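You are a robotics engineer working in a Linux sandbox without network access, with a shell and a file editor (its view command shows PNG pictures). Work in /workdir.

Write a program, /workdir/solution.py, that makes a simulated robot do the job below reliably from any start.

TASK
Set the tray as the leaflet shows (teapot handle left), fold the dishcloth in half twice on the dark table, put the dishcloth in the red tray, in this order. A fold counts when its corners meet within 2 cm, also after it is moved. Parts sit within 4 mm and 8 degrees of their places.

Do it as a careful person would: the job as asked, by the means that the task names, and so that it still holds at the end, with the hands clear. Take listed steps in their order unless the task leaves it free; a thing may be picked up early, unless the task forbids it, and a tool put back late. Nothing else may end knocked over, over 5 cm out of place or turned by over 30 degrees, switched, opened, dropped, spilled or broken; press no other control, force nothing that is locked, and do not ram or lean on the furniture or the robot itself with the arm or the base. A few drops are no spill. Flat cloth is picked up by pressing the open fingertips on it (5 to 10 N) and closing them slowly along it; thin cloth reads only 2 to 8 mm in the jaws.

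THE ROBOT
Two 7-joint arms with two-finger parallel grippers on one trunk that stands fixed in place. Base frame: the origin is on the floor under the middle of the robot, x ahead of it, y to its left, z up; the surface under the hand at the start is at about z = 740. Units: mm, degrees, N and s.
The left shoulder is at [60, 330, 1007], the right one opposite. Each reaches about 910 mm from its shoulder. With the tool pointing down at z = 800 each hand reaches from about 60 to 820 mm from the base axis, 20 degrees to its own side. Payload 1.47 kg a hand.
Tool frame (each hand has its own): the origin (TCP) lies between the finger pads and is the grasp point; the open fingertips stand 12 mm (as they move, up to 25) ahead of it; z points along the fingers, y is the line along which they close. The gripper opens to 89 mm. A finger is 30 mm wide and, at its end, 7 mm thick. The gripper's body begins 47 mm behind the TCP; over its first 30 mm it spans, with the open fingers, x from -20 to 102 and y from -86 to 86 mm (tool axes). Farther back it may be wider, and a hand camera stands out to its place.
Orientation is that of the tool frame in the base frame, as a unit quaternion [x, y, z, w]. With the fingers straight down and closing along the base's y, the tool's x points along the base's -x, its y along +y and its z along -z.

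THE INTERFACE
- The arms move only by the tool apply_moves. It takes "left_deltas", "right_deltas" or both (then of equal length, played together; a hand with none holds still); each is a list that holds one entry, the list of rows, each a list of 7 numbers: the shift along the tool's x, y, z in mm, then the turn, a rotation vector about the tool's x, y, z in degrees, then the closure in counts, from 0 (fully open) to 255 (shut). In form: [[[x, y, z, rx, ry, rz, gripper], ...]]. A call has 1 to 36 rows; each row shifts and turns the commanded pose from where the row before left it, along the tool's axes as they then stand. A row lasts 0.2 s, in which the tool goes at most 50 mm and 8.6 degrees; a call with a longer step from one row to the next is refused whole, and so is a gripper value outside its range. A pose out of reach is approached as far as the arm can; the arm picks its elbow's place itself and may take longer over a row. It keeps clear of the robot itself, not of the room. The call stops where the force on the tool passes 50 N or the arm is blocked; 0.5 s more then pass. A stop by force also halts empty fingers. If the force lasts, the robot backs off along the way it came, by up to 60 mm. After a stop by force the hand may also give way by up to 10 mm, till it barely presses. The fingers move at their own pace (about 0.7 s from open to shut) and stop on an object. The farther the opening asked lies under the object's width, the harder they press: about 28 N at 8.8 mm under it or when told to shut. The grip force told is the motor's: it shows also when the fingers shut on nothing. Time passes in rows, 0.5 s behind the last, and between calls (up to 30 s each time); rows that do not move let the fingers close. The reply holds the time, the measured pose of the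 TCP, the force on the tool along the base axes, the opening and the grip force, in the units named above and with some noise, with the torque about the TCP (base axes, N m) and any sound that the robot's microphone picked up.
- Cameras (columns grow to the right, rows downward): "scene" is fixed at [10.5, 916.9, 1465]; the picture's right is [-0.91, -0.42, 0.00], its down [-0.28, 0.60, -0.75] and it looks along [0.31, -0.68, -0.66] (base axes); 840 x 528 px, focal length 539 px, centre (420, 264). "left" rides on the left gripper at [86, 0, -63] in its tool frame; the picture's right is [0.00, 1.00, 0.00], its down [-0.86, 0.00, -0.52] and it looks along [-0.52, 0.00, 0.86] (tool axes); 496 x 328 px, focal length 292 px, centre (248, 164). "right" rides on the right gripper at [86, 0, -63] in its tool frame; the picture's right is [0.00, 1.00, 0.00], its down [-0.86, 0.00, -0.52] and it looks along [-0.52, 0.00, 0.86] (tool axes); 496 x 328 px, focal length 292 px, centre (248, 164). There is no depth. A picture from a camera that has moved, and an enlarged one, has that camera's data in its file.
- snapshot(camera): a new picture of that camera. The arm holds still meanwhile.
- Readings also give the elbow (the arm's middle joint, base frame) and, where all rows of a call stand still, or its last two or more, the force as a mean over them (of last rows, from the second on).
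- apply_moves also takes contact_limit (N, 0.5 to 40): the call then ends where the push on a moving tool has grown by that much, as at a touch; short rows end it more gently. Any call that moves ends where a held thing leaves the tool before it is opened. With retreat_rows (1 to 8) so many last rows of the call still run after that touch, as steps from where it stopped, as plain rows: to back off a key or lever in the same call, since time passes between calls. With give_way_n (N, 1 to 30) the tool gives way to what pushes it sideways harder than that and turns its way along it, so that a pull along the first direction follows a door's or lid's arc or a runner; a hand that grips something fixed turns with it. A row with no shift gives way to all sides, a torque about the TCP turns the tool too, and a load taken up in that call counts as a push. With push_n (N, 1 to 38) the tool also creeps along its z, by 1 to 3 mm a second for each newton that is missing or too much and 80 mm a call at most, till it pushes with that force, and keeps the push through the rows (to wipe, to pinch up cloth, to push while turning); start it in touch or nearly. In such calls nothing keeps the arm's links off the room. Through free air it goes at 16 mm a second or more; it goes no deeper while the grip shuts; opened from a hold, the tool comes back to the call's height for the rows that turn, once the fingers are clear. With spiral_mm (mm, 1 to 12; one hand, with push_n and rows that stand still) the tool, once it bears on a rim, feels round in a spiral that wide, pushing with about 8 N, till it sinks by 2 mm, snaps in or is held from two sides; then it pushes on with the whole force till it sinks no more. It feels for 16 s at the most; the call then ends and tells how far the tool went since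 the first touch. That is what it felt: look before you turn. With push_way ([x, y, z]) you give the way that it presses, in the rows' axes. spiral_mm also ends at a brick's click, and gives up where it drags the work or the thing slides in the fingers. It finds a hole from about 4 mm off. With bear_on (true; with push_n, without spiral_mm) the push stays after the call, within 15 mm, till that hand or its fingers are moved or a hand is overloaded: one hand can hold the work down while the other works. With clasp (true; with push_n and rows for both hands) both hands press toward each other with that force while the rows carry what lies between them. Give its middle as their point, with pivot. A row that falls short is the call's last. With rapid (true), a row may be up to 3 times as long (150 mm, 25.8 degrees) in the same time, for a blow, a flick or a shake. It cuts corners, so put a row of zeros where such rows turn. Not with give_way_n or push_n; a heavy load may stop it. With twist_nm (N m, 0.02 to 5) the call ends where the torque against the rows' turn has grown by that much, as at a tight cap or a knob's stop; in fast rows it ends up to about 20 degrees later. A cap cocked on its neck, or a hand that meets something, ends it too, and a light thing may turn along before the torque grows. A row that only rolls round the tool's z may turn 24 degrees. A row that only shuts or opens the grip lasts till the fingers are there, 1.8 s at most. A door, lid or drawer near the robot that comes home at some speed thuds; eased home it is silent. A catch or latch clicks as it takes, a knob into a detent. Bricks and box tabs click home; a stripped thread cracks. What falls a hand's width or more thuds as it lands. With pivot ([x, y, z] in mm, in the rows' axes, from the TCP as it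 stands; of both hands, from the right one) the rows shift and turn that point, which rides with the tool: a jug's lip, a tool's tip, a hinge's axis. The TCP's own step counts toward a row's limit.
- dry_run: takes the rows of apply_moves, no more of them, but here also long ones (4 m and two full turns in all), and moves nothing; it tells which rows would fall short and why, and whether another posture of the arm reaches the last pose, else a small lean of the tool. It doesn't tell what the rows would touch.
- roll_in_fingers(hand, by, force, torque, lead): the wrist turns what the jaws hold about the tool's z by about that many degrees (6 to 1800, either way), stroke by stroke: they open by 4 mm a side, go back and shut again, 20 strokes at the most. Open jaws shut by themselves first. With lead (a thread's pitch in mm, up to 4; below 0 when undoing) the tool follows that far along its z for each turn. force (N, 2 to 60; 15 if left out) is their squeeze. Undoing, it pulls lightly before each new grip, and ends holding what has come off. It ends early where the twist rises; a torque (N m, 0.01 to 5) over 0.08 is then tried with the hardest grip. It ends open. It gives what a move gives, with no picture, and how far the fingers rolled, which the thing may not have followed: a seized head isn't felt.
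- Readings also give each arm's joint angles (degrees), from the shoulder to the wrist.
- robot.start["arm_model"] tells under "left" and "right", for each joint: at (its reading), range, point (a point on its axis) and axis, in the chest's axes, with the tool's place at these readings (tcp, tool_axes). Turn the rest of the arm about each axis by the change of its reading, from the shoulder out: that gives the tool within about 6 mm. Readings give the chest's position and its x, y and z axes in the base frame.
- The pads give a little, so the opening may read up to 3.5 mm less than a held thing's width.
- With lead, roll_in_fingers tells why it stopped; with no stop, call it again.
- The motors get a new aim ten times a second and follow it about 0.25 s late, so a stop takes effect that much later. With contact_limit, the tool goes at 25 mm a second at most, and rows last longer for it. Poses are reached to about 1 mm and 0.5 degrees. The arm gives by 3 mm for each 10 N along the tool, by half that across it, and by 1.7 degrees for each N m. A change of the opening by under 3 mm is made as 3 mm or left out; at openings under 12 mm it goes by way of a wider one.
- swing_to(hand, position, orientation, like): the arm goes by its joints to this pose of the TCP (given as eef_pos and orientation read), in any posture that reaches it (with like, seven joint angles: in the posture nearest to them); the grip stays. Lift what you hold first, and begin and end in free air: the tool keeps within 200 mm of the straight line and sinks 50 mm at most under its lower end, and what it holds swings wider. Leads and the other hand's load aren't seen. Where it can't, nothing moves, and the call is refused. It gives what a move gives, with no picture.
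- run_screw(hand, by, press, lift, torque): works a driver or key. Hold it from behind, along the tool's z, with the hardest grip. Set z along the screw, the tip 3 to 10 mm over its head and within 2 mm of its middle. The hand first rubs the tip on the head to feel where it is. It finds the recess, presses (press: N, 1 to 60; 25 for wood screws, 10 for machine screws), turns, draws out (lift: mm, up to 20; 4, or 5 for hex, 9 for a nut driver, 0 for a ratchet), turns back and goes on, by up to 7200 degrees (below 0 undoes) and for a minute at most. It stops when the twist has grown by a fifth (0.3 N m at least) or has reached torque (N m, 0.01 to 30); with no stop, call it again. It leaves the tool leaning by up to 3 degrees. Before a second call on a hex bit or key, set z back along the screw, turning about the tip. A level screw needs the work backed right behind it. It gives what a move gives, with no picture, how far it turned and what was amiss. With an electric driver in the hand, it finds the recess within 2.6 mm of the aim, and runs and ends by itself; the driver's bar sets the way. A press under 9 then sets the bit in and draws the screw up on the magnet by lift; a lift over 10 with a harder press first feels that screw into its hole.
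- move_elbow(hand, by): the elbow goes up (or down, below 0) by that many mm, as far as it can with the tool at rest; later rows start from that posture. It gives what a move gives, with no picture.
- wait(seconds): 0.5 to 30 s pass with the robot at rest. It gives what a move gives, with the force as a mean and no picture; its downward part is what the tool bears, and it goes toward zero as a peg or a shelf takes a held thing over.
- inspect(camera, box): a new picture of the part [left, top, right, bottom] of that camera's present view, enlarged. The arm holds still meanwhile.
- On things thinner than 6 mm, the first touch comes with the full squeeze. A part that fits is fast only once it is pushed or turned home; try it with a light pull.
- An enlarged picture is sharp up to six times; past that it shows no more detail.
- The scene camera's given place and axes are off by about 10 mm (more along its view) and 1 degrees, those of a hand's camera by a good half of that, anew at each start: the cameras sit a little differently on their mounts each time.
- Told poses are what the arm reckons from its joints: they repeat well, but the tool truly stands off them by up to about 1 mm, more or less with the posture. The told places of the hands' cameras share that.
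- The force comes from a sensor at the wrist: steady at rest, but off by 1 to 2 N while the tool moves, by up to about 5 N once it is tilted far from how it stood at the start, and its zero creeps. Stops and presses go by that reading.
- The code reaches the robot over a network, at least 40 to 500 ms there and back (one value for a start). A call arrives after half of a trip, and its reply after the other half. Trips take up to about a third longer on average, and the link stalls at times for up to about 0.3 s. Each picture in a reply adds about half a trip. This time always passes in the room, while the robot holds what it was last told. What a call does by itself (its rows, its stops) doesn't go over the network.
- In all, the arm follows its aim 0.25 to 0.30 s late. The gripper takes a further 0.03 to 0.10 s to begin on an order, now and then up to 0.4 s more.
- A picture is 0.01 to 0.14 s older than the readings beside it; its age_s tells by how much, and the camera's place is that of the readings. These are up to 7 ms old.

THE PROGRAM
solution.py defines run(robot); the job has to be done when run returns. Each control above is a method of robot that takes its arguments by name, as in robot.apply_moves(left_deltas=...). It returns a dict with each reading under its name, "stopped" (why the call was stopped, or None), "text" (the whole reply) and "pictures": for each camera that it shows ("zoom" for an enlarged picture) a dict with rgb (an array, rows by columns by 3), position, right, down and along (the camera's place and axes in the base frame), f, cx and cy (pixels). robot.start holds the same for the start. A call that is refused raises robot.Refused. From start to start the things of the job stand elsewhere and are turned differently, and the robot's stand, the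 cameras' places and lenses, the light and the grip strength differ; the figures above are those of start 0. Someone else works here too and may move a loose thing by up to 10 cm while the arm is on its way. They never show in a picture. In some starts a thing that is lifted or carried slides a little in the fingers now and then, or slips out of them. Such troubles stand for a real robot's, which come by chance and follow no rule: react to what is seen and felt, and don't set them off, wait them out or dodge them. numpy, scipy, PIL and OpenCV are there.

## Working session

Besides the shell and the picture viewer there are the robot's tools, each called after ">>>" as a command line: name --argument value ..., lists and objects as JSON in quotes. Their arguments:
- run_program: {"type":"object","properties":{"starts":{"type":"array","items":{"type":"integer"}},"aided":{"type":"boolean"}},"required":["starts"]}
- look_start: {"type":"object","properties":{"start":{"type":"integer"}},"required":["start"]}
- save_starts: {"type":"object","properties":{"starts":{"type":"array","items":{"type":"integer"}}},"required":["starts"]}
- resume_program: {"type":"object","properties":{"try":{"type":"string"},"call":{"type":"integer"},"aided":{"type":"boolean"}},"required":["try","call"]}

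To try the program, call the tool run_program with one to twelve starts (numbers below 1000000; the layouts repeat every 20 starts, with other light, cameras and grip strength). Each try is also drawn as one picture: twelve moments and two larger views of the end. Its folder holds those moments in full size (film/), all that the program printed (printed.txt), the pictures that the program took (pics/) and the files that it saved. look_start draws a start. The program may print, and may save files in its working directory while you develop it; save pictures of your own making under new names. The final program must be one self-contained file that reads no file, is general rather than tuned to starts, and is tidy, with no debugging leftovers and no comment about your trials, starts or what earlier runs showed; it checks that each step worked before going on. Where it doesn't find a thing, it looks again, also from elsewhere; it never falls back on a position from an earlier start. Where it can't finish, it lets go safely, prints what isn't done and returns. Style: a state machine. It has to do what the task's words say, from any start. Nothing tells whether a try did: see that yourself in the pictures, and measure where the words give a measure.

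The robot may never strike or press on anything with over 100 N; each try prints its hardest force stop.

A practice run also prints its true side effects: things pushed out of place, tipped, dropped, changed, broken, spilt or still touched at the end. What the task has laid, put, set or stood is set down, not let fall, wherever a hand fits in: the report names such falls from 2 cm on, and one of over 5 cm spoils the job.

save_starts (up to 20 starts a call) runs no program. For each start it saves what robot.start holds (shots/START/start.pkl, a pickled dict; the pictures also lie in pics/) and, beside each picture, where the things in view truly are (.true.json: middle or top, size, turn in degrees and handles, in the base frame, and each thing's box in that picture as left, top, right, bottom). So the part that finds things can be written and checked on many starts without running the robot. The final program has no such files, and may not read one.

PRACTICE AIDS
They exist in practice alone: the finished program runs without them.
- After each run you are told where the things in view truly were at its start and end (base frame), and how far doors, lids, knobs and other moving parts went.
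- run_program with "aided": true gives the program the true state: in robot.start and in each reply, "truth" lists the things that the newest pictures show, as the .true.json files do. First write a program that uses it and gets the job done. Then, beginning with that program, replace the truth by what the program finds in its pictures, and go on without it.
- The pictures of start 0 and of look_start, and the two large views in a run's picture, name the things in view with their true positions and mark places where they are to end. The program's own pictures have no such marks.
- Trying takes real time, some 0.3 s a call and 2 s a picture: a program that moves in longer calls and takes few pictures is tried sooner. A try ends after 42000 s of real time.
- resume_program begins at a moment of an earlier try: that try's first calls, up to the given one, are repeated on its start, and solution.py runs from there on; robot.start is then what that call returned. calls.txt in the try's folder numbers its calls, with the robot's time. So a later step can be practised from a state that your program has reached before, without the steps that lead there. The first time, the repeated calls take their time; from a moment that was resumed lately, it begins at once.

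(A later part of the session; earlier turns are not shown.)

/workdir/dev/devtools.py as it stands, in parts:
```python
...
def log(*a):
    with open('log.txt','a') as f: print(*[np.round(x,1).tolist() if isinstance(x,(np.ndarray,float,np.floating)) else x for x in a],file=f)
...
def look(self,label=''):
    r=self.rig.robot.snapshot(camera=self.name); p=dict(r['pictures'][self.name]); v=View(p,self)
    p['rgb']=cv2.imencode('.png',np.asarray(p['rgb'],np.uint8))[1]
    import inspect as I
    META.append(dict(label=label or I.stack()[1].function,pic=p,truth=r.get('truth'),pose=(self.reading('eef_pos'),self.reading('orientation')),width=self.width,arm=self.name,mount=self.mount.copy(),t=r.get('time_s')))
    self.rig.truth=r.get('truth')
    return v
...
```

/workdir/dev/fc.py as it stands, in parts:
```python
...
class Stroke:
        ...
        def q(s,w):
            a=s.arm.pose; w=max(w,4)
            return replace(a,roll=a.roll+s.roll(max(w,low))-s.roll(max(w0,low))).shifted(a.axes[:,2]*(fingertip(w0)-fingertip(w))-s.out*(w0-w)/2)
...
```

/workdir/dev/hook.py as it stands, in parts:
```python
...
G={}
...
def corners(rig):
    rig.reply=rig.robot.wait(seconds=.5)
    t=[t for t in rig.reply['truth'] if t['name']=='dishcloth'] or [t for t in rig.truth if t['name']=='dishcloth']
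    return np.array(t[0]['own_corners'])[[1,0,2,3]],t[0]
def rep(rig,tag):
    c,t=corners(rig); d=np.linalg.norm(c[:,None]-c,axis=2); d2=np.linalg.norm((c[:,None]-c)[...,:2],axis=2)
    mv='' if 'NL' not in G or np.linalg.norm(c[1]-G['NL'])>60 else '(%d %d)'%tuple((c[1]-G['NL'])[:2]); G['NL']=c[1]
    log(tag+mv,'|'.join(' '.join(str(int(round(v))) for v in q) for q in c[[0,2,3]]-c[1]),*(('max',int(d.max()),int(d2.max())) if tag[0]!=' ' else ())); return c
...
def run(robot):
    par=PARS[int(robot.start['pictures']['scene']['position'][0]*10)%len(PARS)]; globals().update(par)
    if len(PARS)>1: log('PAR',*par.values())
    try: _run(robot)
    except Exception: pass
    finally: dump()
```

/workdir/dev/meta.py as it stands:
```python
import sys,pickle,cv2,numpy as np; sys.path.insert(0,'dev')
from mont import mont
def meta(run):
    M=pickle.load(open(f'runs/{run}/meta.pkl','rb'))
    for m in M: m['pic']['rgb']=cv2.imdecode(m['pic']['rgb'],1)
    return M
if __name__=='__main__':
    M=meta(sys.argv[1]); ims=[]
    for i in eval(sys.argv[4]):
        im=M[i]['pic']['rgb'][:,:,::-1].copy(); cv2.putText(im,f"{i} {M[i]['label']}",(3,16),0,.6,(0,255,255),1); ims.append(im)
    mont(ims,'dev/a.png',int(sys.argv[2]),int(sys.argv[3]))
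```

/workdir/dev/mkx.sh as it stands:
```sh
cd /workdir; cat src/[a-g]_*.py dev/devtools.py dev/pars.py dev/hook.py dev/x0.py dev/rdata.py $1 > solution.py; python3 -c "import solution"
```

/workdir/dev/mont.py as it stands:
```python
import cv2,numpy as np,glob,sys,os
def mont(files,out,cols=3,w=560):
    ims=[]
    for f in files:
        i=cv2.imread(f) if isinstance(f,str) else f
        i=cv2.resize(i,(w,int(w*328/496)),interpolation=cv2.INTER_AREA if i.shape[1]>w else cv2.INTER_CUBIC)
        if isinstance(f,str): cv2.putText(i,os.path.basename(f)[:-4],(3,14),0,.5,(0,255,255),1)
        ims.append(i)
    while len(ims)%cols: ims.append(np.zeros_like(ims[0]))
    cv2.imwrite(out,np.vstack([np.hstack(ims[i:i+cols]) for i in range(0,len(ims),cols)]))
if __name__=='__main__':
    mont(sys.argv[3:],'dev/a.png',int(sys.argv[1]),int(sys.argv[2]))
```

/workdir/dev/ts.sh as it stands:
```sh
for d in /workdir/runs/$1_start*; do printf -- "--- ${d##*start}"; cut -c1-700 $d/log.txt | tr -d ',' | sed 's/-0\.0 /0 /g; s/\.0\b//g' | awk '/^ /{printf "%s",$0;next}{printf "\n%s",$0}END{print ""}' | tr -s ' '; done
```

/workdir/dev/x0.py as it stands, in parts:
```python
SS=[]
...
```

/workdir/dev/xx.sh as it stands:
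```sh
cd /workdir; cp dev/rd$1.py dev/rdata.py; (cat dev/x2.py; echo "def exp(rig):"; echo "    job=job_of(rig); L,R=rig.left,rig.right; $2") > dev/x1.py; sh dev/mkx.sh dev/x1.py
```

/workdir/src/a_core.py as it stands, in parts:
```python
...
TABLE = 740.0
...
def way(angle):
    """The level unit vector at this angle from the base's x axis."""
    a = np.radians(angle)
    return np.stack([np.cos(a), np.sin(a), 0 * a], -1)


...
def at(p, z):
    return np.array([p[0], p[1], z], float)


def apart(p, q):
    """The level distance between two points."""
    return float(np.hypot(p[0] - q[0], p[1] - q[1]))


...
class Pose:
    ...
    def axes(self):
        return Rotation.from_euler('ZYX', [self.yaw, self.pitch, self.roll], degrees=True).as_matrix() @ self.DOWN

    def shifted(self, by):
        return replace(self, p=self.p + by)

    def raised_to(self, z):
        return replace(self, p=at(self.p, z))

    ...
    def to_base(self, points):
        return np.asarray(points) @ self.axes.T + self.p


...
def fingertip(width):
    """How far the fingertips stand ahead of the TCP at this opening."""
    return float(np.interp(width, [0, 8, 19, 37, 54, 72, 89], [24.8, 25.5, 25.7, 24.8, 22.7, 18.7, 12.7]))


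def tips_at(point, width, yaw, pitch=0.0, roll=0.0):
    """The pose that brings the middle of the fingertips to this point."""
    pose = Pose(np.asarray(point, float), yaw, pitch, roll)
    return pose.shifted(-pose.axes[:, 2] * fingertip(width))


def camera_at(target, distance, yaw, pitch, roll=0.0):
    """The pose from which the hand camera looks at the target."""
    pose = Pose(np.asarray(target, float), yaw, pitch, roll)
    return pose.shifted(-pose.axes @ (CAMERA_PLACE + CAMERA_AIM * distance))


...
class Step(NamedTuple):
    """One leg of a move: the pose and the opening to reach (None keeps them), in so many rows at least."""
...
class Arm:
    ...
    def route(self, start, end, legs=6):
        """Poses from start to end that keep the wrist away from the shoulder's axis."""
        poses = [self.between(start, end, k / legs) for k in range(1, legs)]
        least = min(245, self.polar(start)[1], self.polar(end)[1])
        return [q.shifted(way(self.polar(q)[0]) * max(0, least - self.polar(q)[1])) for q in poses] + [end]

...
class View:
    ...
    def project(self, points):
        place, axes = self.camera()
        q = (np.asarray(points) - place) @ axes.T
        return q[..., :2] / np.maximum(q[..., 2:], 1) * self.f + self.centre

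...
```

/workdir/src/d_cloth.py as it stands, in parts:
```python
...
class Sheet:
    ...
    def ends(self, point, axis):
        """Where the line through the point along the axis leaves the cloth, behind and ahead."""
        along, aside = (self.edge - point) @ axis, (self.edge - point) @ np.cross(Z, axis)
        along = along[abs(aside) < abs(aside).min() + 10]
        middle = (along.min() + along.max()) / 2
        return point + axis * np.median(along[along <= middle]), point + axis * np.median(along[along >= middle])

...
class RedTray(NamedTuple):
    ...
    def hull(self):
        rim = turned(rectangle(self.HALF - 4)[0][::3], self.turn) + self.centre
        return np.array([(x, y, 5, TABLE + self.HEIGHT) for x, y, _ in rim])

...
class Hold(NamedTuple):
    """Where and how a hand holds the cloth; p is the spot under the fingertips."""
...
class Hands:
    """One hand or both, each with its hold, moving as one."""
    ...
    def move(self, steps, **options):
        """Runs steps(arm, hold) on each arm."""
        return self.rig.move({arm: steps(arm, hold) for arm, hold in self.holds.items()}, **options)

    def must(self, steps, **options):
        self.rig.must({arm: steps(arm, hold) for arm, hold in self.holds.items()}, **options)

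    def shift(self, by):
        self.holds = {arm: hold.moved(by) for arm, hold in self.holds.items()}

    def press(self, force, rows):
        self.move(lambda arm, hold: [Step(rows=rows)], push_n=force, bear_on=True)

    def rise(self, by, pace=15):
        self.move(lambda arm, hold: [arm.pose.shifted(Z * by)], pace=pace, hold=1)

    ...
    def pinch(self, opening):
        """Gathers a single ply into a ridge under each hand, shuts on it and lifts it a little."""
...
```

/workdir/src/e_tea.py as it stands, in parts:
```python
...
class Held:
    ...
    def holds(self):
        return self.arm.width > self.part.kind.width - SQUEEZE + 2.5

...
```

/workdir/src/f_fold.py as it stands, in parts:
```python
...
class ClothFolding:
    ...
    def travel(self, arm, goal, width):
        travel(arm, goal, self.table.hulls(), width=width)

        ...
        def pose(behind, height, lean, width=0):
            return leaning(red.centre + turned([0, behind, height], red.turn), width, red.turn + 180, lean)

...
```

View /workdir/dev/a.png

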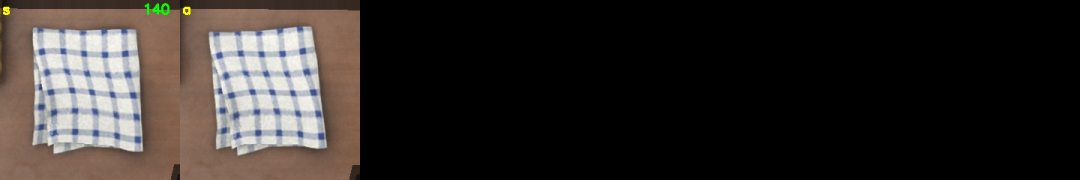

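```bash
cd /workdir; for r in 062 063 064 065 066 067 068 083 084 085 086 087 088 089; do for d in runs/${r}_start*; do if grep -q "STACK" $d/log.txt 2>/dev/null && grep -q down $d/log.txt; then printf "${d#runs/} "; tr '\n' ' ' < $d/log.txt | tr -d ',' | sed 's/-0\.0 /0 /g; s/\.0\b//g' | tr -s ' ' | sed -E 's/^(PAR [^T]*)?.*e1/\1 e1/; s/(STACK[^s]*sz [0-9]+ [0-9]+ st [-0-9]+ [-0-9]+).*/\1/' | cut -c1-330; echo; fi; done; done | grep -v '^$' | sed 's/_start/_/'
```

```text
062_138  e1 [-2 1 -11 2] [178 285] w 6 5.6 l-3/2 r7 l0/0 r-3 down(-2 4) 3 -48 19|4 -48 11|11 -2 -2 sw1(0 0) 7 -1 13|6 -6 11|12 -2 -1 STACK(1 -1) 7 0 10|5 -9 13|11 -2 -1 max 16 11 sz 181 140 st -3 7
062_140  e1 [0 2 -8 2] [177 282] w 4.3 3.5 l0/2 r2 l0/0 r-1 down(-1 1) 15 -47 22|19 -45 13|9 -4 -2 sw1(0 0) 13 17 16|16 5 12|9 -4 -2 STACK(0 -1) 15 27 10|14 6 9|9 -4 -2 max 33 31 sz 176 153 st -1 19
062_141  e1 [-5 1 -11 3] [178 284] w 6.4 12.9 l11/6 r-5 l-1/0 r-1 down(12 6) 3 -47 16|9 -47 12|11 -3 -2 sw1(-7 -4) 6 7 16|10 -4 12|11 -2 -1 STACK(-13 -15) 2 13 8|9 0 11|12 3 -2 max 17 14 sz 178 147 st -8 12
062_142  e1 [5 10 -30 8] [182 279] w 4 4.8 l-6/6 r18 l0/1 r-4 down(-4 10) 22 -38 27|16 -39 8|30 -9 -4 sw1(0 1) 21 21 12|13 5 12|30 -10 -4 STACK(-9 -13) 13 30 8|10 8 13|31 -1 -4 max 37 35 sz 188 157 st 3 21
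062_143  e1 [-3 2 -9 4] [178 287] w 5.5 12.9 l6/4 r-2 l0/0 r? down(7 8) 6 -49 18|9 -50 12|9 -5 -2 sw1(-3 -1) 9 -5 10|7 -10 9|10 -4 -2 STACK(-1 -1) 9 -6 9|8 -13 13|10 -3 -2 max 20 15 sz 178 142 st -5 9
062_144  e1 [-7 2 -12 4] [180 288] w 7.9 12.5 l-1/-2 r4 l? r-2 down(0 4) 5 -52 19|10 -51 14|11 -5 -2 sw1(-1 -1) 9 -4 14|13 -10 11|12 -4 -1 STACK(1 0) 8 -2 9|12 -11 10|11 -4 -1 max 19 16 sz 179 141 st -11 10
086_145  e1 [-8 5 -5 -5] [178 287] w 11.6 3.6 l24/0 r-9 l-7/-6 r? cr [-8 12] down(1 -3) 17 -38 13|31 -81 -19|11 -3 -6 sw1(4 53) 26 -46 23|20 -75 -19|7 -5 -10 TROUBLE check_stack the dishcloth was not seen whole 183 pic 21 12.5 88.4 [178 286.9] STACK(5 -1) 27 32 -12|17 -63 -21|6 -7 -8 max 95 95 sz 178 287 st -17 13
086_146  e1 [-8 2 -10 4] [179 288] w 5.6 3.9 l6/-6 r-8 l0/0 r-1 cr [-2 12] down(4 -10) 3 -39 15|13 -39 11|10 -3 -2 sw1(-1 0) 10 17 16|18 5 12|10 -3 -1 STACK(0 0) 11 21 8|17 7 8|11 -3 -2 max 26 24 sz 179 151 st -4 15
086_147  e1 [-7 3 -10 5] [179 288] w 8 4 l-1/-6 r-3 l0/0 r-2 cr [2 2] down(4 -3) -1 -46 17|9 -46 13|11 -4 -2 sw1(0 0) 3 8 13|14 -3 12|12 -4 -1 STACK(1 -2) 3 11 9|7 -5 12|12 -3 -1 max 19 16 sz 179 152 st -5 15
086_148  e1 [-9 3 -9 6] [177 289] w 6.5 12.8 l6/1 r0 l-1/0 r-3 cr [-2 12] down(4 1) 4 -46 18|15 -46 13|10 -5 -2 sw1(0 0) 7 12 13|17 7 17|10 -5 -2 STACK(0 -1) 8 13 10|12 3 9|10 -5 -1 max 21 18 sz 179 181 st -4 13
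086_149  e1 [-8 5 -8 7] [176 288] w 6.1 4.3 l4/-2 r-6 l0/0 r0 cr [-2 10] down(4 -3) 0 -41 20|10 -42 11|8 -5 -2 sw1(0 1) 2 15 15|14 3 12|8 -6 -2 TROUBLE check_stack the dishcloth was not seen whole 161 pic 21 11.5 88.6 [175.5 288.2] STACK(0 -1) 3 16 13|12 3 10|8 -5 -2 max 26 21 sz 176 288 st -10 14
086_150  e1 [-4 2 -12 2] [179 285] w 8 4.8 l-2/2 r3 l0/0 r-1 cr [-2 2] down(-3 2) 4 -45 20|12 -45 14|12 -2 -2 sw1(-7 -4) 5 4 13|20 -2 10|12 0 -2 STACK(-14 -13) 3 8 10|19 1 11|11 3 -1 max 21 19 sz 177 144 st -14 6
086_151  e1 [-7 2 -13 3] [182 290] w 5.6 3.6 l7/-5 r-9 l0/0 r-2 cr [-4 11] down(4 -2) 4 -45 17|13 -45 12|12 -3 -2 sw1(-1 0) 9 19 14|16 3 17|13 -3 -2 STACK(1 -1) 17 15 11|17 10 7|12 -3 -2 max 25 22 sz 180 152 st -4 6
086_152  e1 [-8 2 -11 4] [178 286] w 7.5 3.7 l5/0 r-2 l? r-2 cr [-4 13] down(6 3) 6 -46 18|15 -46 14|11 -3 -2 sw1(-3 -3) 7 10 15|18 2 14|11 -2 -2 STACK(1 -2) 16 24 9|27 15 10|12 -1 -1 max 32 30 sz 182 150 st -7 9
089_153 PAR (10 0 0)  e1 [-9 5 -11 5] [176 283] w 6.4 3.6 l2/3 r-2 l? r-2 cr [-4 -0] down(5 1) 0 -50 22|12 -52 12|10 -5 -1 sw1(-11 -3) 1 -4 14|19 -8 13|11 -5 -1 STACK(-15 -13) 2 -2 11|20 -3 13|12 -1 -1 max 24 20 sz 175 141 st -18 2
089_154 PAR (10 0 0)  e1 [-12 5 -8 6] [173 284] w 6.5 12.8 l-4/7 r3 l0/0 r0 cr [-3 0] down(-1 5) -1 -51 16|9 -51 13|8 -6 -1 sw1(0 0) -3 -10 15|7 -16 11|8 -6 -1 STACK(0 0) -3 -7 9|7 -17 12|8 -6 -2 max 21 18 sz 175 141 st -10 10
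089_155 PAR (22 25 0)  e1 [-4 1 -13 2] [178 283] w 7.2 3.2 l2/12 r14 l? r-4 cr [-2 7] down(4 11) 3 -52 15|15 -52 12|12 -1 -1 sw1(-2 -1) 4 -8 26|10 -25 17|12 0 -1 STACK(1 -1) 2 21 7|9 3 9|12 0 -2 max 24 23 sz 174 151 st -5 16
089_156 PAR (22 25 0)  e1 [-7 2 -11 3] [178 285] w 7.9 13 l-1/4 r5 l0/0 r-2 cr [-4 0] down(-1 4) 4 -53 16|10 -53 12|11 -3 -2 sw1(0 0) 6 -6 11|11 -13 9|11 -3 -2 STACK(0 0) 6 -5 8|11 -15 12|12 -4 -2 max 22 18 sz 175 141 st -6 12
089_159 PAR (22 25 0) slide cup 50 [0 0 0.2] err [0 -1 -0.1 1]  e1 [-10 6 -10 6] [178 289] w 5.2 4.4 l4/2 r-2 l? r-2 cr [-2 -3] down(5 0) 16 -50 34|11 -50 12|9 -7 -2 sw1(-1 -1) 6 6 3|11 -8 12|9 -6 -1 STACK(-18 -13) 1 7 1|12 -6 13|11 -3 -1 max 20 17 sz 178 147 st -10 9
089_160 PAR (10 0 0)  e1 [-7 3 -9 5] [177 286] w 6.5 8.3 l0/3 r10 l0/0 r-2 cr [-3 4] down(-3 4) 6 -50 15|13 -50 12|10 -3 -2 sw1(-1 0) 6 -6 11|10 -14 9|11 -3 -2 STACK(1 0) 5 -4 8|9 -14 10|10 -4 -2 max 19 16 sz 176 140 st -8 12
```

```bash
cd /workdir; cat >> dev/x2.py <<'E'
def e1(rig,tag):
    c,_=corners(rig); mv='' if 'FL' not in G else '(%d %d)'%tuple((c[3]-G['FL'])[:2]); G['FL']=c[3]; log(tag+mv,(c[:2]-c[2:]).round().astype(int).ravel().tolist()); return c
def drag(job,holds,by,F=4,z0=10,w=0):
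    H=Hands(job.rig,holds)
    for a,h in holds.items():
        if apart(a.pose.p,h.p)>60: job.travel(a,h.pose(45,w),w)
    H.move(lambda a,h:[Step(h.pose(40,w),w),h.pose(z0,w)],pace=12,hold=1); H.press(F,6)
    H.move(lambda a,h:[a.pose.shifted(by)],pace=3,hold=1,push_n=F,bear_on=True); (G.get('r') or rep)(job.rig,' on'); H.rise(35)
def dress1(job,dx,by,F):
    rig=job.rig; G['r']=e1; c,_=corners(rig)
    drag(job,{rig.right:Hold(c[0]+[dx,30,0],90),rig.left:Hold(c[1]+[dx,-30,0],90)},X*by,F); e1(rig,'D %d %d %d'%(dx,by,F))
E
sh dev/xx.sh 138 "e1(rig,'S'); dress1(job,130,8,4); dress1(job,130,8,4); dress1(job,155,8,8); dress1(job,60,8,4)"
```

```text
(no output)
```

>>> resume_program --try "062_start144" --call 241 --aided true

```text
start 144: the program ran to its end; ended at 454 s after 35 calls; force stops 0; side effects: none; picture: runs/094_start144/film.png
truly, at the start (base frame, mm): clay teapot middle [306.0, 282.0, 772.0], turned 1.0 degrees; tea strainer middle [260.0, 161.0, 758.0], turned 88.0 degrees; teapot lid middle [259.0, 69.0, 756.0], turned 83.0 degrees; green tea caddy middle [342.0, 138.0, 775.0], turned 87.0 degrees; caddy lid middle [339.0, 51.0, 750.0], turned 96.0 degrees; tasting cup middle [383.0, 508.0, 765.0], turned -138.0 degrees; tasting cup middle [430.0, 422.0, 765.0], turned 107.0 degrees; tasting cup middle [284.0, 417.0, 765.0], turned 106.0 degrees; tasting cup middle [510.0, 487.0, 765.0], turned 70.0 degrees; dishcloth middle [372.0, -136.0, 741.0], its own corners [[195.0, 4.0, 741.0], [198.0, -269.0, 741.0], [541.0, -270.0, 741.0], [537.0, 3.0, 742.0]], 100% lying open; dark table top [530.0, 0.0, 740.0], turned -90.0 degrees; bamboo tea tray middle [485.0, 225.0, 748.0], turned -90.0 degrees; tea tray leaflet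 middle [685.0, 293.0, 873.0], turned -90.0 degrees; red tray middle [400.0, -400.0, 755.0], turned -90.0 degrees
truly, at the end (base frame, mm): clay teapot middle [533.0, 271.0, 780.0], turned 179.0 degrees; teapot lid middle [520.0, 245.0, 823.0], turned -177.0 degrees; green tea caddy middle [526.0, 137.0, 783.0], turned 48.0 degrees; caddy lid middle [526.0, 137.0, 814.0], turned 126.0 degrees; tasting cup middle [432.0, 320.0, 773.0], turned -78.0 degrees; tasting cup middle [434.0, 129.0, 773.0], turned 67.0 degrees; tasting cup middle [432.0, 257.0, 773.0], turned 1.0 degrees; dishcloth middle [418.0, -117.0, 742.0], its own corners [[332.0, 25.0, 743.0], [335.0, -249.0, 742.0], [339.0, -251.0, 741.0], [343.0, 21.0, 741.0]], 52% lying open; dark table top [530.0, 0.0, 740.0], turned -90.0 degrees; red tray middle [400.0, -400.0, 755.0], turned -90.0 degrees; bamboo tea tray middle [485.0, 225.0, 748.0], turned -90.0 degrees; tea tray leaflet middle [685.0, 293.0, 873.0], turned -90.0 degrees
```

```bash
cd /workdir; sh dev/ts.sh 094
```

```text
--- 144
S [-7 2 0 -12 4 2] on(8 -1) [-5 2 0 -11 4 2]
D 130 8 4(-1 0) [-6 3 0 -11 4 2] on(8 0) [-6 2 0 -11 4 2]
D 130 8 4(0 0) [-5 2 0 -11 4 2] on(9 0) [-4 2 1 -11 4 2]
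D 155 8 8(-1 0) [-4 2 1 -11 4 2] on(7 0) [-4 2 1 -11 4 2]
D 60 8 4(0 0) [-4 2 1 -11 4 2]
```

```bash
cd /workdir; cat dev/callno.py; sed -n 150,215p runs/089_start156/calls.txt | cut -c1-60 | awk '{printf "%s | ",$0}' | tr -s ' '; python3 - <<'E'
import sys; sys.path.insert(0,'dev')
from meta import meta
print([(k,m['label'],round(m['t'])) for k,m in enumerate(meta('089_start156'))][-24:])
E
```

```text
import sys,pickle
# call numbers of the snapshots, by picture index
r=sys.argv[1]; M=pickle.load(open(f'runs/{r}/meta.pkl','rb')); S=[l.split()[0] for l in open(f'runs/{r}/calls.txt') if 'snapshot' in l]
print([(i,M[i]['label'][:7],int(S[i])) for i in range(len(M)-int(sys.argv[2]),len(M))]); print({m['arm']:m['mount'].round(2).tolist() for m in M})
150 253.6 s snapshot | 151 259.0 s apply_moves | 152 259.1 s snapshot | 153 260.6 s apply_moves | 154 261.7 s apply_moves | 155 262.8 s apply_moves | 156 264.8 s apply_moves | 157 266.2 s apply_moves | 158 268.1 s apply_moves | 159 268.2 s snapshot | 160 273.3 s apply_moves | 161 273.4 s snapshot | 162 274.7 s apply_moves | 163 275.8 s apply_moves | 164 276.8 s apply_moves | 165 276.9 s snapshot | 166 279.1 s apply_moves | 167 281.0 s apply_moves | 168 281.1 s snapshot | 169 285.9 s apply_moves | 170 286.0 s snapshot | 171 287.5 s apply_moves | 172 288.6 s apply_moves | 173 289.6 s apply_moves | 174 291.7 s apply_moves | 175 293.2 s apply_moves | 176 295.0 s apply_moves | 177 295.1 s snapshot | 178 298.9 s apply_moves | 179 299.0 s snapshot | 180 301.9 s apply_moves | 181 302.1 s snapshot | 182 304.6 s apply_moves | 183 304.7 s snapshot | 184 306.4 s swing_to | 185 310.1 s apply_moves | 186 310.2 s snapshot | 187 316.5 s apply_moves | 188 316.6 s snapshot | 189 320.4 s apply_moves | 190 320.6 s snapshot | 191 324.3 s apply_moves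 | 192 324.4 s snapshot | 193 328.7 s apply_moves | 194 328.8 s snapshot | 195 333.2 s apply_moves | 196 333.3 s snapshot | 197 337.2 s apply_moves | 198 340.9 s apply_moves | 199 341.1 s snapshot | 200 342.6 s apply_moves | 201 344.5 s apply_moves | 202 345.7 s apply_moves | 203 358.6 s apply_moves | 204 360.1 s apply_moves | 205 364.9 s apply_moves | 206 368.8 s apply_moves | 207 371.6 s apply_moves | 208 374.3 s apply_moves | 209 379.2 s apply_moves | 210 379.3 s snapshot | 211 380.7 s wait | 212 383.1 s apply_moves | 213 387.6 s apply_moves | 214 389.9 s apply_moves | 215 390.0 s snapshot | Traceback (most recent call last):
  File "<stdin>", line 3, in <module>
TypeError: type NoneType doesn't define __round__ method
```

```bash
cd /workdir; python3 dev/mkr.py 089_156; cp dev/rdata.py dev/rd156.py; cat >> dev/x2.py <<'E'
def held(job):
    rig=job.rig
    for a in (rig.left,rig.right): a.asked=0
    job.hands=Hands(rig,{a:Hold(at(a.pose.p,TABLE),a.pose.yaw) for a in (rig.right,rig.left)}); return job.hands
def lay1(job,k=1.15):
    rig=job.rig; hands=held(job); red=job.table.red_tray; length=job.sheet.size[0]/2-27; c,_=corners(rig); log('mid',[round((c[i,0]+c[i+2,0])/2-a.pose.p[0]) for i,a in enumerate(hands.holds)],rig.right.width,rig.left.width)
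    half = apart(*(hold.p for hold in hands.holds.values())) / 2
    x = min(red.centre[0] - 85, job.LEFT_REACH[0]) + 140
    y = max(red.hull()[:, 1].max() + 44, job.LEFT_REACH[1]) + job.sheet.size[1] / 2
    hands.holds = {job.right: Hold(at((x, y - half), TABLE), 90), job.left: Hold(at((x, y + half), TABLE), 90)}
    run = X * (k * length + 25)
    hands.must(lambda arm, hold: [arm.pose.raised_to(hold.pose(length + 15).p[2]), hold.pose(length + 15, 0, -run)], pace=25, hold=4); c=e1(rig,'hang'); log(' z',c[:,2]-TABLE,c[:,0]-x+run[0])
    hands.must(lambda arm, hold: [hold.pose(length - 15, 0, X * 40 - run)],pace=18); e1(rig,'a')
    hands.must(lambda arm, hold: [hold.pose((length - 5)/2, 0, (X * 40 - run)/2)],pace=18); c=e1(rig,'b'); log(' x',c[:,0]-x)
    hands.must(lambda arm, hold: [hold.pose(10)],pace=18,hold=1); c=e1(rig,'laid'); log(' x',c[:,0]-x)
    return hands
def rel1(job):
    hands=job.hands; rig=job.rig
    hands.move(lambda arm, hold: [Step(width=25), Step(rows=2)]); e1(rig,'open'); rig.left.look(); rig.right.look()
    hands.move(lambda arm, hold: [arm.pose.shifted([25, 0, 12]), arm.pose.shifted([30, 0, 50])], pace=15); e1(rig,'rel'); rig.left.look(); rig.right.look()
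E
sh dev/xx.sh 156 "lay1(job); L.look(); R.look(); rel1(job)"
```

```text
(no output)
```

>>> resume_program --try "089_start156" --call 204 --aided true

```text
start 156: the program ran to its end; ended at 384 s after 21 calls; force stops 0; side effects: none; picture: runs/095_start156/film.png
truly, at the start (base frame, mm): clay teapot middle [411.0, 280.0, 772.0], turned -1.0 degrees; tea strainer middle [344.0, 159.0, 758.0], turned 100.0 degrees; teapot lid middle [352.0, 78.0, 756.0], turned 87.0 degrees; green tea caddy middle [447.0, 143.0, 775.0], turned 93.0 degrees; caddy lid middle [433.0, 55.0, 750.0], turned 81.0 degrees; tasting cup middle [353.0, 433.0, 765.0], turned 66.0 degrees; tasting cup middle [583.0, 520.0, 765.0], turned -10.0 degrees; tasting cup middle [582.0, 414.0, 765.0], turned -98.0 degrees; tasting cup middle [445.0, 468.0, 765.0], turned -119.0 degrees; dishcloth middle [528.0, -133.0, 741.0], its own corners [[346.0, 1.0, 741.0], [359.0, -272.0, 741.0], [702.0, -261.0, 741.0], [689.0, 12.0, 742.0]], 100% lying open; dark table top [630.0, 0.0, 740.0], turned -90.0 degrees; towel basket top [500.0, -400.0, 745.0], turned -90.0 degrees; red tray middle [500.0, -400.0, 755.0], turned -90.0 degrees; bamboo tea tray middle [585.0, 225.0, 748.0], turned -90.0 degrees
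truly, at the end (base frame, mm): clay teapot middle [632.0, 270.0, 780.0], turned 178.0 degrees; teapot lid middle [619.0, 244.0, 823.0], turned -174.0 degrees; green tea caddy middle [625.0, 136.0, 783.0], turned 83.0 degrees; caddy lid middle [625.0, 136.0, 814.0], turned 102.0 degrees; tasting cup middle [533.0, 257.0, 773.0], turned 179.0 degrees; tasting cup middle [534.0, 321.0, 773.0], turned 60.0 degrees; tasting cup middle [533.0, 129.0, 773.0], turned -128.0 degrees; tasting cup middle [533.0, 192.0, 773.0], turned 121.0 degrees; dishcloth middle [408.0, -116.0, 742.0], its own corners [[321.0, 26.0, 743.0], [322.0, -248.0, 741.0], [329.0, -249.0, 741.0], [332.0, 22.0, 741.0]], 53% lying open; dark table top [630.0, 0.0, 740.0], turned -90.0 degrees; towel basket top [500.0, -400.0, 745.0], turned -90.0 degrees; red tray middle [500.0, -400.0, 755.0], turned -90.0 degrees; bamboo tea tray middle [585.0, 225.0, 748.0], turned -90.0 degrees; tea tray leaflet middle [856.0, 174.0, 873.0], turned -90.0 degrees
```

```bash
cd /workdir; sh dev/ts.sh 095; python3 dev/cmp.py 3 496 095_156:1,3,5,2,4,6; cat dev/cmp.py
```

```text
--- 156
mid [1 -4] 2.9 3.2
hang [-4 -3 2 -6 5 -5] z [12 10 10 15] [-0.2 1.8 3.8 7.8]
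a(7 2) [-13 0 0 -12 3 0]
b(2 -1) [-12 0 1 -12 4 2] x [-192 -193 -180 -181]
laid(38 1) [-7 1 0 -10 4 2] x [-153 -153 -146 -143]
open(0 0) [-7 1 0 -11 4 2]
rel(0 0) [-7 1 0 -11 4 2]
import sys; sys.path.insert(0,'dev')
from meta import *
ims=[]
for a in sys.argv[3:]:
    r,ii=a.split(':'); M=meta(r.replace('_','_start'))
    for i in eval('['+ii+']'):
        im=M[i]['pic']['rgb'][:,:,::-1].copy(); cv2.putText(im,f"{r} {i} {M[i]['label']}",(3,16),0,.6,(0,255,255),1); ims.append(im)
mont(ims,'dev/a.png',int(sys.argv[1]),int(sys.argv[2]))
```

View /workdir/dev/a.png

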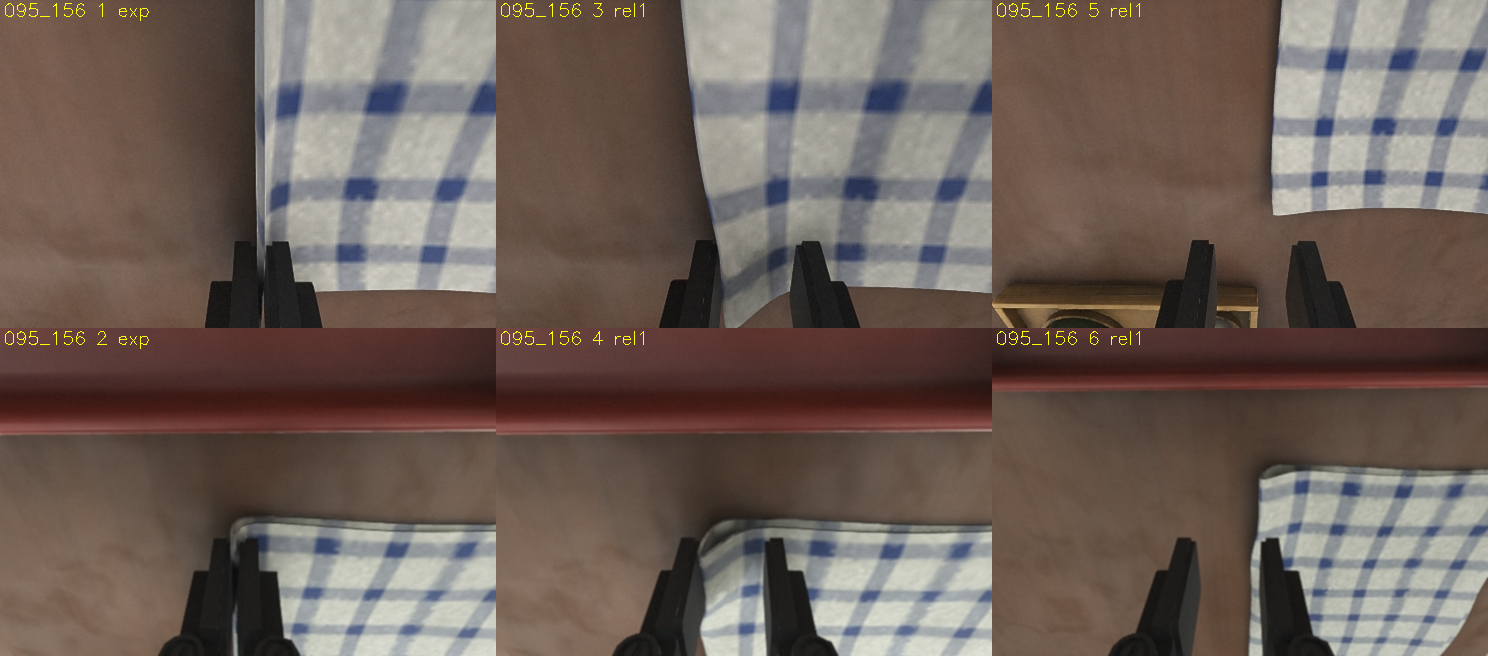

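```bash
cd /workdir; cat >> dev/x2.py <<'E'
def pinch1(job,dx):
    H=held(job)
    for a in H.holds: a.asked=46
    H.shift(X*dx); H.pinch(46)
def rel1(job):
    hands=job.hands; rig=job.rig
    hands.move(lambda arm, hold: [Step(width=25), Step(rows=2),arm.pose.shifted([25, 0, 12]), arm.pose.shifted([30, 0, 80])], pace=15); e1(rig,'rel')
E
sh dev/xx.sh 156 "pinch1(job,-5); lay1(job); rel1(job)"
```

```text
(no output)
```

>>> resume_program --try "089_start156" --call 199 --aided true

```text
start 156: the program ran to its end; ended at 377 s after 18 calls; force stops 0; side effects: none; picture: runs/096_start156/film.png
truly, at the start (base frame, mm): clay teapot middle [411.0, 280.0, 772.0], turned -1.0 degrees; tea strainer middle [344.0, 159.0, 758.0], turned 100.0 degrees; teapot lid middle [352.0, 78.0, 756.0], turned 87.0 degrees; green tea caddy middle [447.0, 143.0, 775.0], turned 93.0 degrees; caddy lid middle [433.0, 55.0, 750.0], turned 81.0 degrees; tasting cup middle [353.0, 433.0, 765.0], turned 66.0 degrees; tasting cup middle [583.0, 520.0, 765.0], turned -10.0 degrees; tasting cup middle [582.0, 414.0, 765.0], turned -98.0 degrees; tasting cup middle [445.0, 468.0, 765.0], turned -119.0 degrees; dishcloth middle [528.0, -133.0, 741.0], its own corners [[346.0, 1.0, 741.0], [359.0, -272.0, 741.0], [702.0, -261.0, 741.0], [689.0, 12.0, 742.0]], 100% lying open; dark table top [630.0, 0.0, 740.0], turned -90.0 degrees; towel basket top [500.0, -400.0, 745.0], turned -90.0 degrees; red tray middle [500.0, -400.0, 755.0], turned -90.0 degrees; bamboo tea tray middle [585.0, 225.0, 748.0], turned -90.0 degrees
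truly, at the end (base frame, mm): clay teapot middle [632.0, 270.0, 780.0], turned 178.0 degrees; tea strainer middle [619.0, 244.0, 796.0], turned 122.0 degrees; teapot lid middle [619.0, 244.0, 823.0], turned -174.0 degrees; green tea caddy middle [625.0, 136.0, 783.0], turned 83.0 degrees; caddy lid middle [625.0, 136.0, 814.0], turned 102.0 degrees; tasting cup middle [533.0, 257.0, 773.0], turned 179.0 degrees; tasting cup middle [534.0, 321.0, 773.0], turned 60.0 degrees; tasting cup middle [533.0, 129.0, 773.0], turned -128.0 degrees; tasting cup middle [533.0, 192.0, 773.0], turned 121.0 degrees; dishcloth middle [407.0, -118.0, 742.0], its own corners [[320.0, 25.0, 743.0], [322.0, -249.0, 741.0], [330.0, -254.0, 741.0], [329.0, 19.0, 741.0]], 53% lying open; dark table top [630.0, 0.0, 740.0], turned -90.0 degrees; towel basket top [500.0, -400.0, 745.0], turned -90.0 degrees; red tray middle [500.0, -400.0, 755.0], turned -90.0 degrees; bamboo tea tray middle [585.0, 225.0, 748.0], turned -90.0 degrees; tea tray leaflet middle [856.0, 174.0, 873.0], turned -90.0 degrees
```

```bash
cd /workdir; sh dev/ts.sh 096
```

```text
--- 156
mid [1 -3] 2.5 3.2
hang [-4 4 0 -6 6 -4] z [11 8 11 12] [0.8 -5.2 4.8 0.8]
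a(5 -1) [-4 1 0 -14 4 -8]
b(5 -1) [-6 1 1 -17 4 -1] x [-193 -204 -187 -187]
laid(41 1) [-8 5 0 -9 6 2] x [-153 -155 -145 -146]
rel(0 0) [-8 5 0 -9 6 2]
```

```bash
cd /workdir; cat >> dev/x2.py <<'E'
def lay1(job,path):
    rig=job.rig; hands=held(job); red=job.table.red_tray; length=job.sheet.size[0]/2-27
    half = apart(*(hold.p for hold in hands.holds.values())) / 2
    x = min(red.centre[0] - 85, job.LEFT_REACH[0]) + 140
    y = max(red.hull()[:, 1].max() + 44, job.LEFT_REACH[1]) + job.sheet.size[1] / 2
    hands.holds = {job.right: Hold(at((x, y - half), TABLE), 90), job.left: Hold(at((x, y + half), TABLE), 90)}
    hands.must(lambda arm, hold: [arm.pose.raised_to(hold.pose(length + 15).p[2]), hold.pose(length + 15, 0, -191*X)], pace=25, hold=4)
    for d,h in path: hands.must(lambda arm, hold: [hold.pose(h, 0, X*d)],pace=18); c=e1(rig,' %d'%h)
    log(' x',c[:,0]-x)
E
sh dev/xx.sh 156 "lay1(job,[(-125,85),(-95,85),(-65,85),(-35,50),(0,12)]); rel1(job)"
```

```text
(no output)
```

>>> resume_program --try "089_start156" --call 204 --aided true

```text
start 156: the program ran to its end; ended at 382 s after 15 calls; force stops 0; side effects: none; picture: runs/097_start156/film.png
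truly, at the start (base frame, mm): clay teapot middle [411.0, 280.0, 772.0], turned -1.0 degrees; tea strainer middle [344.0, 159.0, 758.0], turned 100.0 degrees; teapot lid middle [352.0, 78.0, 756.0], turned 87.0 degrees; green tea caddy middle [447.0, 143.0, 775.0], turned 93.0 degrees; caddy lid middle [433.0, 55.0, 750.0], turned 81.0 degrees; tasting cup middle [353.0, 433.0, 765.0], turned 66.0 degrees; tasting cup middle [583.0, 520.0, 765.0], turned -10.0 degrees; tasting cup middle [582.0, 414.0, 765.0], turned -98.0 degrees; tasting cup middle [445.0, 468.0, 765.0], turned -119.0 degrees; dishcloth middle [528.0, -133.0, 741.0], its own corners [[346.0, 1.0, 741.0], [359.0, -272.0, 741.0], [702.0, -261.0, 741.0], [689.0, 12.0, 742.0]], 100% lying open; dark table top [630.0, 0.0, 740.0], turned -90.0 degrees; towel basket top [500.0, -400.0, 745.0], turned -90.0 degrees; red tray middle [500.0, -400.0, 755.0], turned -90.0 degrees; bamboo tea tray middle [585.0, 225.0, 748.0], turned -90.0 degrees
truly, at the end (base frame, mm): clay teapot middle [632.0, 270.0, 780.0], turned 178.0 degrees; teapot lid middle [619.0, 244.0, 823.0], turned -174.0 degrees; green tea caddy middle [625.0, 136.0, 783.0], turned 83.0 degrees; caddy lid middle [625.0, 136.0, 814.0], turned 102.0 degrees; tasting cup middle [533.0, 257.0, 773.0], turned 179.0 degrees; tasting cup middle [534.0, 321.0, 773.0], turned 60.0 degrees; tasting cup middle [533.0, 129.0, 773.0], turned -128.0 degrees; tasting cup middle [533.0, 192.0, 773.0], turned 121.0 degrees; dishcloth middle [408.0, -116.0, 742.0], its own corners [[322.0, 26.0, 743.0], [322.0, -248.0, 741.0], [330.0, -250.0, 741.0], [331.0, 21.0, 741.0]], 52% lying open; dark table top [630.0, 0.0, 740.0], turned -90.0 degrees;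 towel basket top [500.0, -400.0, 745.0], turned -90.0 degrees; red tray middle [500.0, -400.0, 755.0], turned -90.0 degrees; bamboo tea tray middle [585.0, 225.0, 748.0], turned -90.0 degrees; tea tray leaflet middle [856.0, 174.0, 873.0], turned -90.0 degrees
```

```bash
cd /workdir; sh dev/ts.sh 097
```

```text
--- 156 85 [-17 0 0 -10 5 2] 85(1 0) [-17 0 0 -10 5 2] 85(26 1) [-15 2 0 -10 5 1] 50(2 0) [-15 2 0 -11 6 2] 12(11 0) [-8 2 0 -9 5 2] x [-153 -153 -145 -144]
rel(0 0) [-8 2 0 -9 5 2]
```

```bash
cd /workdir; cat >> dev/x2.py <<'E'
def side(rig,label):
    R=rig.right; c,_=corners(rig); p=at(c[1]+[0,-65,0],TABLE+5); q=camera_at(p,150,0,-32)
    R.move(R.pose.raised_to(max(R.pose.p[2],TABLE+120)),*[Step(u,89) for u in R.route(R.pose.raised_to(TABLE+120),q.raised_to(TABLE+120))],q,hold=2)
    v=R.look(); u=v.project(p).astype(int); im=np.ascontiguousarray(v.rgb[max(u[1]-90,0):,:,::-1][:130]).astype(np.uint8)
    cv2.putText(im,label,(3,18),0,.6,(0,255,255),2); SS.append(im); cv2.imwrite('s.png',np.vstack(SS)); R.move(R.pose.raised_to(TABLE+120))
def scene(rig,label):
    c,t=corners(rig); p=rig.robot.snapshot(camera='scene')['pictures']['scene']; q=(np.array(t['centre'])-p['position'])@np.array([p['right'],p['down'],p['along']]).T; u=q[:2]/q[2]*p['f']+[p['cx'],p['cy']]
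    im=np.asarray(rig.robot.inspect(camera='scene',box=[int(v) for v in (u[0]-70,u[1]-44,u[0]+70,u[1]+44)])['pictures']['zoom']['rgb'],np.uint8)[:,:,::-1]; cv2.imwrite(label+'.png',im)
def side(rig,label):
    L=rig.left; c,_=corners(rig); p=at(c[1]+[-45,-65,0],TABLE+22)
    L.move(L.pose.raised_to(max(L.pose.p[2],TABLE+130)),*[Step(u,89) for u in L.route(L.pose.raised_to(TABLE+180),tips_at(p+Z*100,89,0,-15))],tips_at(p,89,0,-15),hold=2)
    v=L.look(); u=v.project(c[1]).astype(int); im=np.ascontiguousarray(v.rgb[max(u[1]-100,0):,:,::-1][:130]).astype(np.uint8)
    cv2.putText(im,label,(3,18),0,.6,(0,255,255),2); SS.append(im); cv2.imwrite('s.png',np.vstack(SS)); L.move(L.pose.shifted(Z*130),L.pose.shifted([60,200,180]))
def topple(job,s,dx=25,d0=22,d1=2,F=5):
    rig=job.rig; R=rig.right; cr=s.ends(s.ends(s.centre,s.x)[0]+s.x*dx,s.y)[0]; h=Hold(cr,s.turn+180)
    job.travel(R,h.pose(45,0,s.y*d0),0); R.move(h.pose(22,0,s.y*d0),pace=10,hold=1); R.move(Step(rows=8),push_n=F,bear_on=True); rep(rig,' on'); log(' z',R.pose.p[2]-TABLE-24.8)
    R.move(R.pose.shifted(s.y*(d1-d0)),pace=3,hold=1,push_n=F,bear_on=True); rep(rig,' sl'); R.move(R.pose.shifted(Z*45),pace=10,hold=1); rep(rig,'TOP')
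E
sh dev/xx.sh 140 "rep(rig,'S'); s=top(rig,'s'); R.move(R.pose.shifted([60,-200,0])); side(rig,'a'); topple(job,s); top(rig,'t'); R.move(R.pose.shifted([60,-200,0])); side(rig,'b')"
```

```text
(no output)
```

>>> resume_program --try "062_start140" --call 241 --aided true

```text
start 140: the program ran to its end; ended at 484 s after 27 calls; force stops 0; side effects: none; picture: runs/098_start140/film.png
truly, at the start (base frame, mm): clay teapot middle [306.0, 307.0, 772.0], turned 4.0 degrees; tea strainer middle [249.0, 138.0, 758.0], turned 90.0 degrees; teapot lid middle [247.0, 55.0, 756.0], turned 78.0 degrees; green tea caddy middle [328.0, 167.0, 775.0], turned 87.0 degrees; caddy lid middle [338.0, 66.0, 750.0], turned 70.0 degrees; tasting cup middle [541.0, 436.0, 765.0], turned 134.0 degrees; tasting cup middle [256.0, 472.0, 765.0], turned -59.0 degrees; tasting cup middle [371.0, 447.0, 765.0], turned 74.0 degrees; tasting cup middle [432.0, 537.0, 765.0], turned -119.0 degrees; dishcloth middle [378.0, -134.0, 741.0], its own corners [[205.0, 13.0, 741.0], [200.0, -261.0, 741.0], [543.0, -273.0, 741.0], [548.0, 1.0, 742.0]], 100% lying open; dark table top [530.0, 0.0, 740.0], turned -90.0 degrees; towel basket top [400.0, -400.0, 745.0], turned -90.0 degrees; bamboo tea tray middle [485.0, 225.0, 748.0], turned -90.0 degrees; tea tray leaflet middle [755.0, 148.0, 873.0], turned -90.0 degrees
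truly, at the end (base frame, mm): clay teapot middle [531.0, 271.0, 780.0], turned 179.0 degrees; tea strainer middle [518.0, 245.0, 796.0], turned 95.0 degrees; teapot lid middle [518.0, 244.0, 823.0], turned 137.0 degrees; green tea caddy middle [525.0, 136.0, 783.0], turned 78.0 degrees; caddy lid middle [525.0, 136.0, 814.0], turned 80.0 degrees; tasting cup middle [432.0, 193.0, 773.0], turned 25.0 degrees; tasting cup middle [434.0, 321.0, 773.0], turned -9.0 degrees; tasting cup middle [432.0, 129.0, 773.0], turned 22.0 degrees; tasting cup middle [433.0, 258.0, 773.0], turned -19.0 degrees; dishcloth middle [385.0, -48.0, 744.0], its own corners [[290.0, -5.0, 743.0], [302.0, 23.0, 752.0], [303.0, 2.0, 752.0], [299.0, -8.0, 741.0]], 31% lying open; dark table top [530.0, 0.0, 740.0], turned -90.0 degrees; towel basket top [400.0, -400.0, 745.0], turned -90.0 degrees; red tray middle [400.0, -400.0, 755.0], turned -90.0 degrees; bamboo tea tray middle [485.0, 225.0, 748.0], turned -90.0 degrees
```

```bash
cd /workdir; sh dev/ts.sh 098; python3 -c "
import cv2,numpy as np
s=cv2.imread('runs/098_start140/s.png'); z=cv2.imread('runs/098_start140/z.png'); s=cv2.resize(s,None,fx=1.5,fy=1.5)
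z=cv2.copyMakeBorder(z,0,s.shape[0]-z.shape[0],0,0,0); cv2.imwrite('dev/a.png',np.hstack([s,z]))"
```

```text
--- 140
S 15 27 10|14 6 9|9 -4 -2 max 33 31 on(0 0) 15 27 10|14 6 9|9 -4 -2 z 4.7 sl(-9 -20) 12 28 9|13 6 9|10 -3 -2
TOP(0 0) 12 28 9|13 7 9|9 -3 -2 max 33 31
```

View /workdir/dev/a.png

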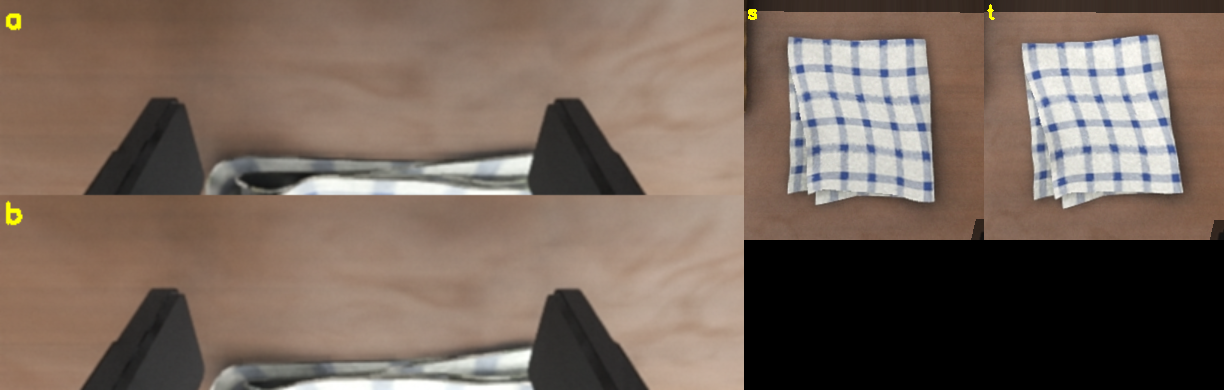

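```bash
cd /workdir; for s in 153 155 159; do python3 dev/mkr.py 089_$s; cp dev/rdata.py dev/rd$s.py; echo $s $(grep wait runs/089_start$s/calls.txt | awk '{print $1}'); done
cat >> dev/x2.py <<'E'
def held2(job):
    rig=job.rig; L,R=rig.left,rig.right
    for a in (L,R): a.asked=0
    job.hands=Hands(rig,{a:Hold(at(a.pose.to_base([0,0,24.8]),TABLE),a.pose.yaw,a.pose.pitch) for a in (R,L)}); rep(rig,' down'); return job.hands,way(L.pose.yaw+90)
def sweep1(hands,y):
    hands.move(lambda arm, hold: [Step(hold.pose(15, w, y * (w - 4) / 2), w) for w in (14, 24, 35, 46)], pace=12, hold=2); rep(hands.rig,' op'); [a.look() for a in hands.holds]
    hands.move(lambda arm, hold: [hold.pose(11, 46, y * 21), hold.pose(11, 46, y * 36), Step(hold.pose(13, 24, y * 50), 24, 5)], pace=6, hold=1); rep(hands.rig,' sw1'); [a.look() for a in hands.holds]
def pinspread(hands,y,back=30,op=70,rise=7,F=5):
    rig=hands.rig
    roll={a:float(np.sign(way(h.yaw+90)@y)*np.degrees(rise/op)) for a,h in hands.holds.items()}
    hands.move(lambda a,h:[a.pose.shifted(Z*37),Step(h.pose(50,0,-y*back,roll[a]),0)],pace=25,hold=1); rep(rig,' up'); [a.look() for a in hands.holds]
    hands.move(lambda a,h:[h.pose(10,0,-y*back,roll[a])],pace=10,hold=1); hands.press(F,5)
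    hands.move(lambda a,h:[Step(a.pose.shifted(a.pose.axes[:,2]*(fingertip(0)-fingertip(w))+(y+Z*rise/op)*w/2),w) for w in np.linspace(14,op,9)],hold=2,push_n=F,bear_on=True); rep(rig,' spr'); [a.look() for a in hands.holds]
    hands.rise(40,12); rep(rig,'SP')
E
sh dev/xx.sh 153 "H,y=held2(job); sweep1(H,y); pinspread(H,y); job.withdraw_left(); top(rig,'s'); nip(job)"
```

```text
153 213 233 236 246 263 272
155 208 229 232 242 258 267
159 208 229 232 242 258 267
```

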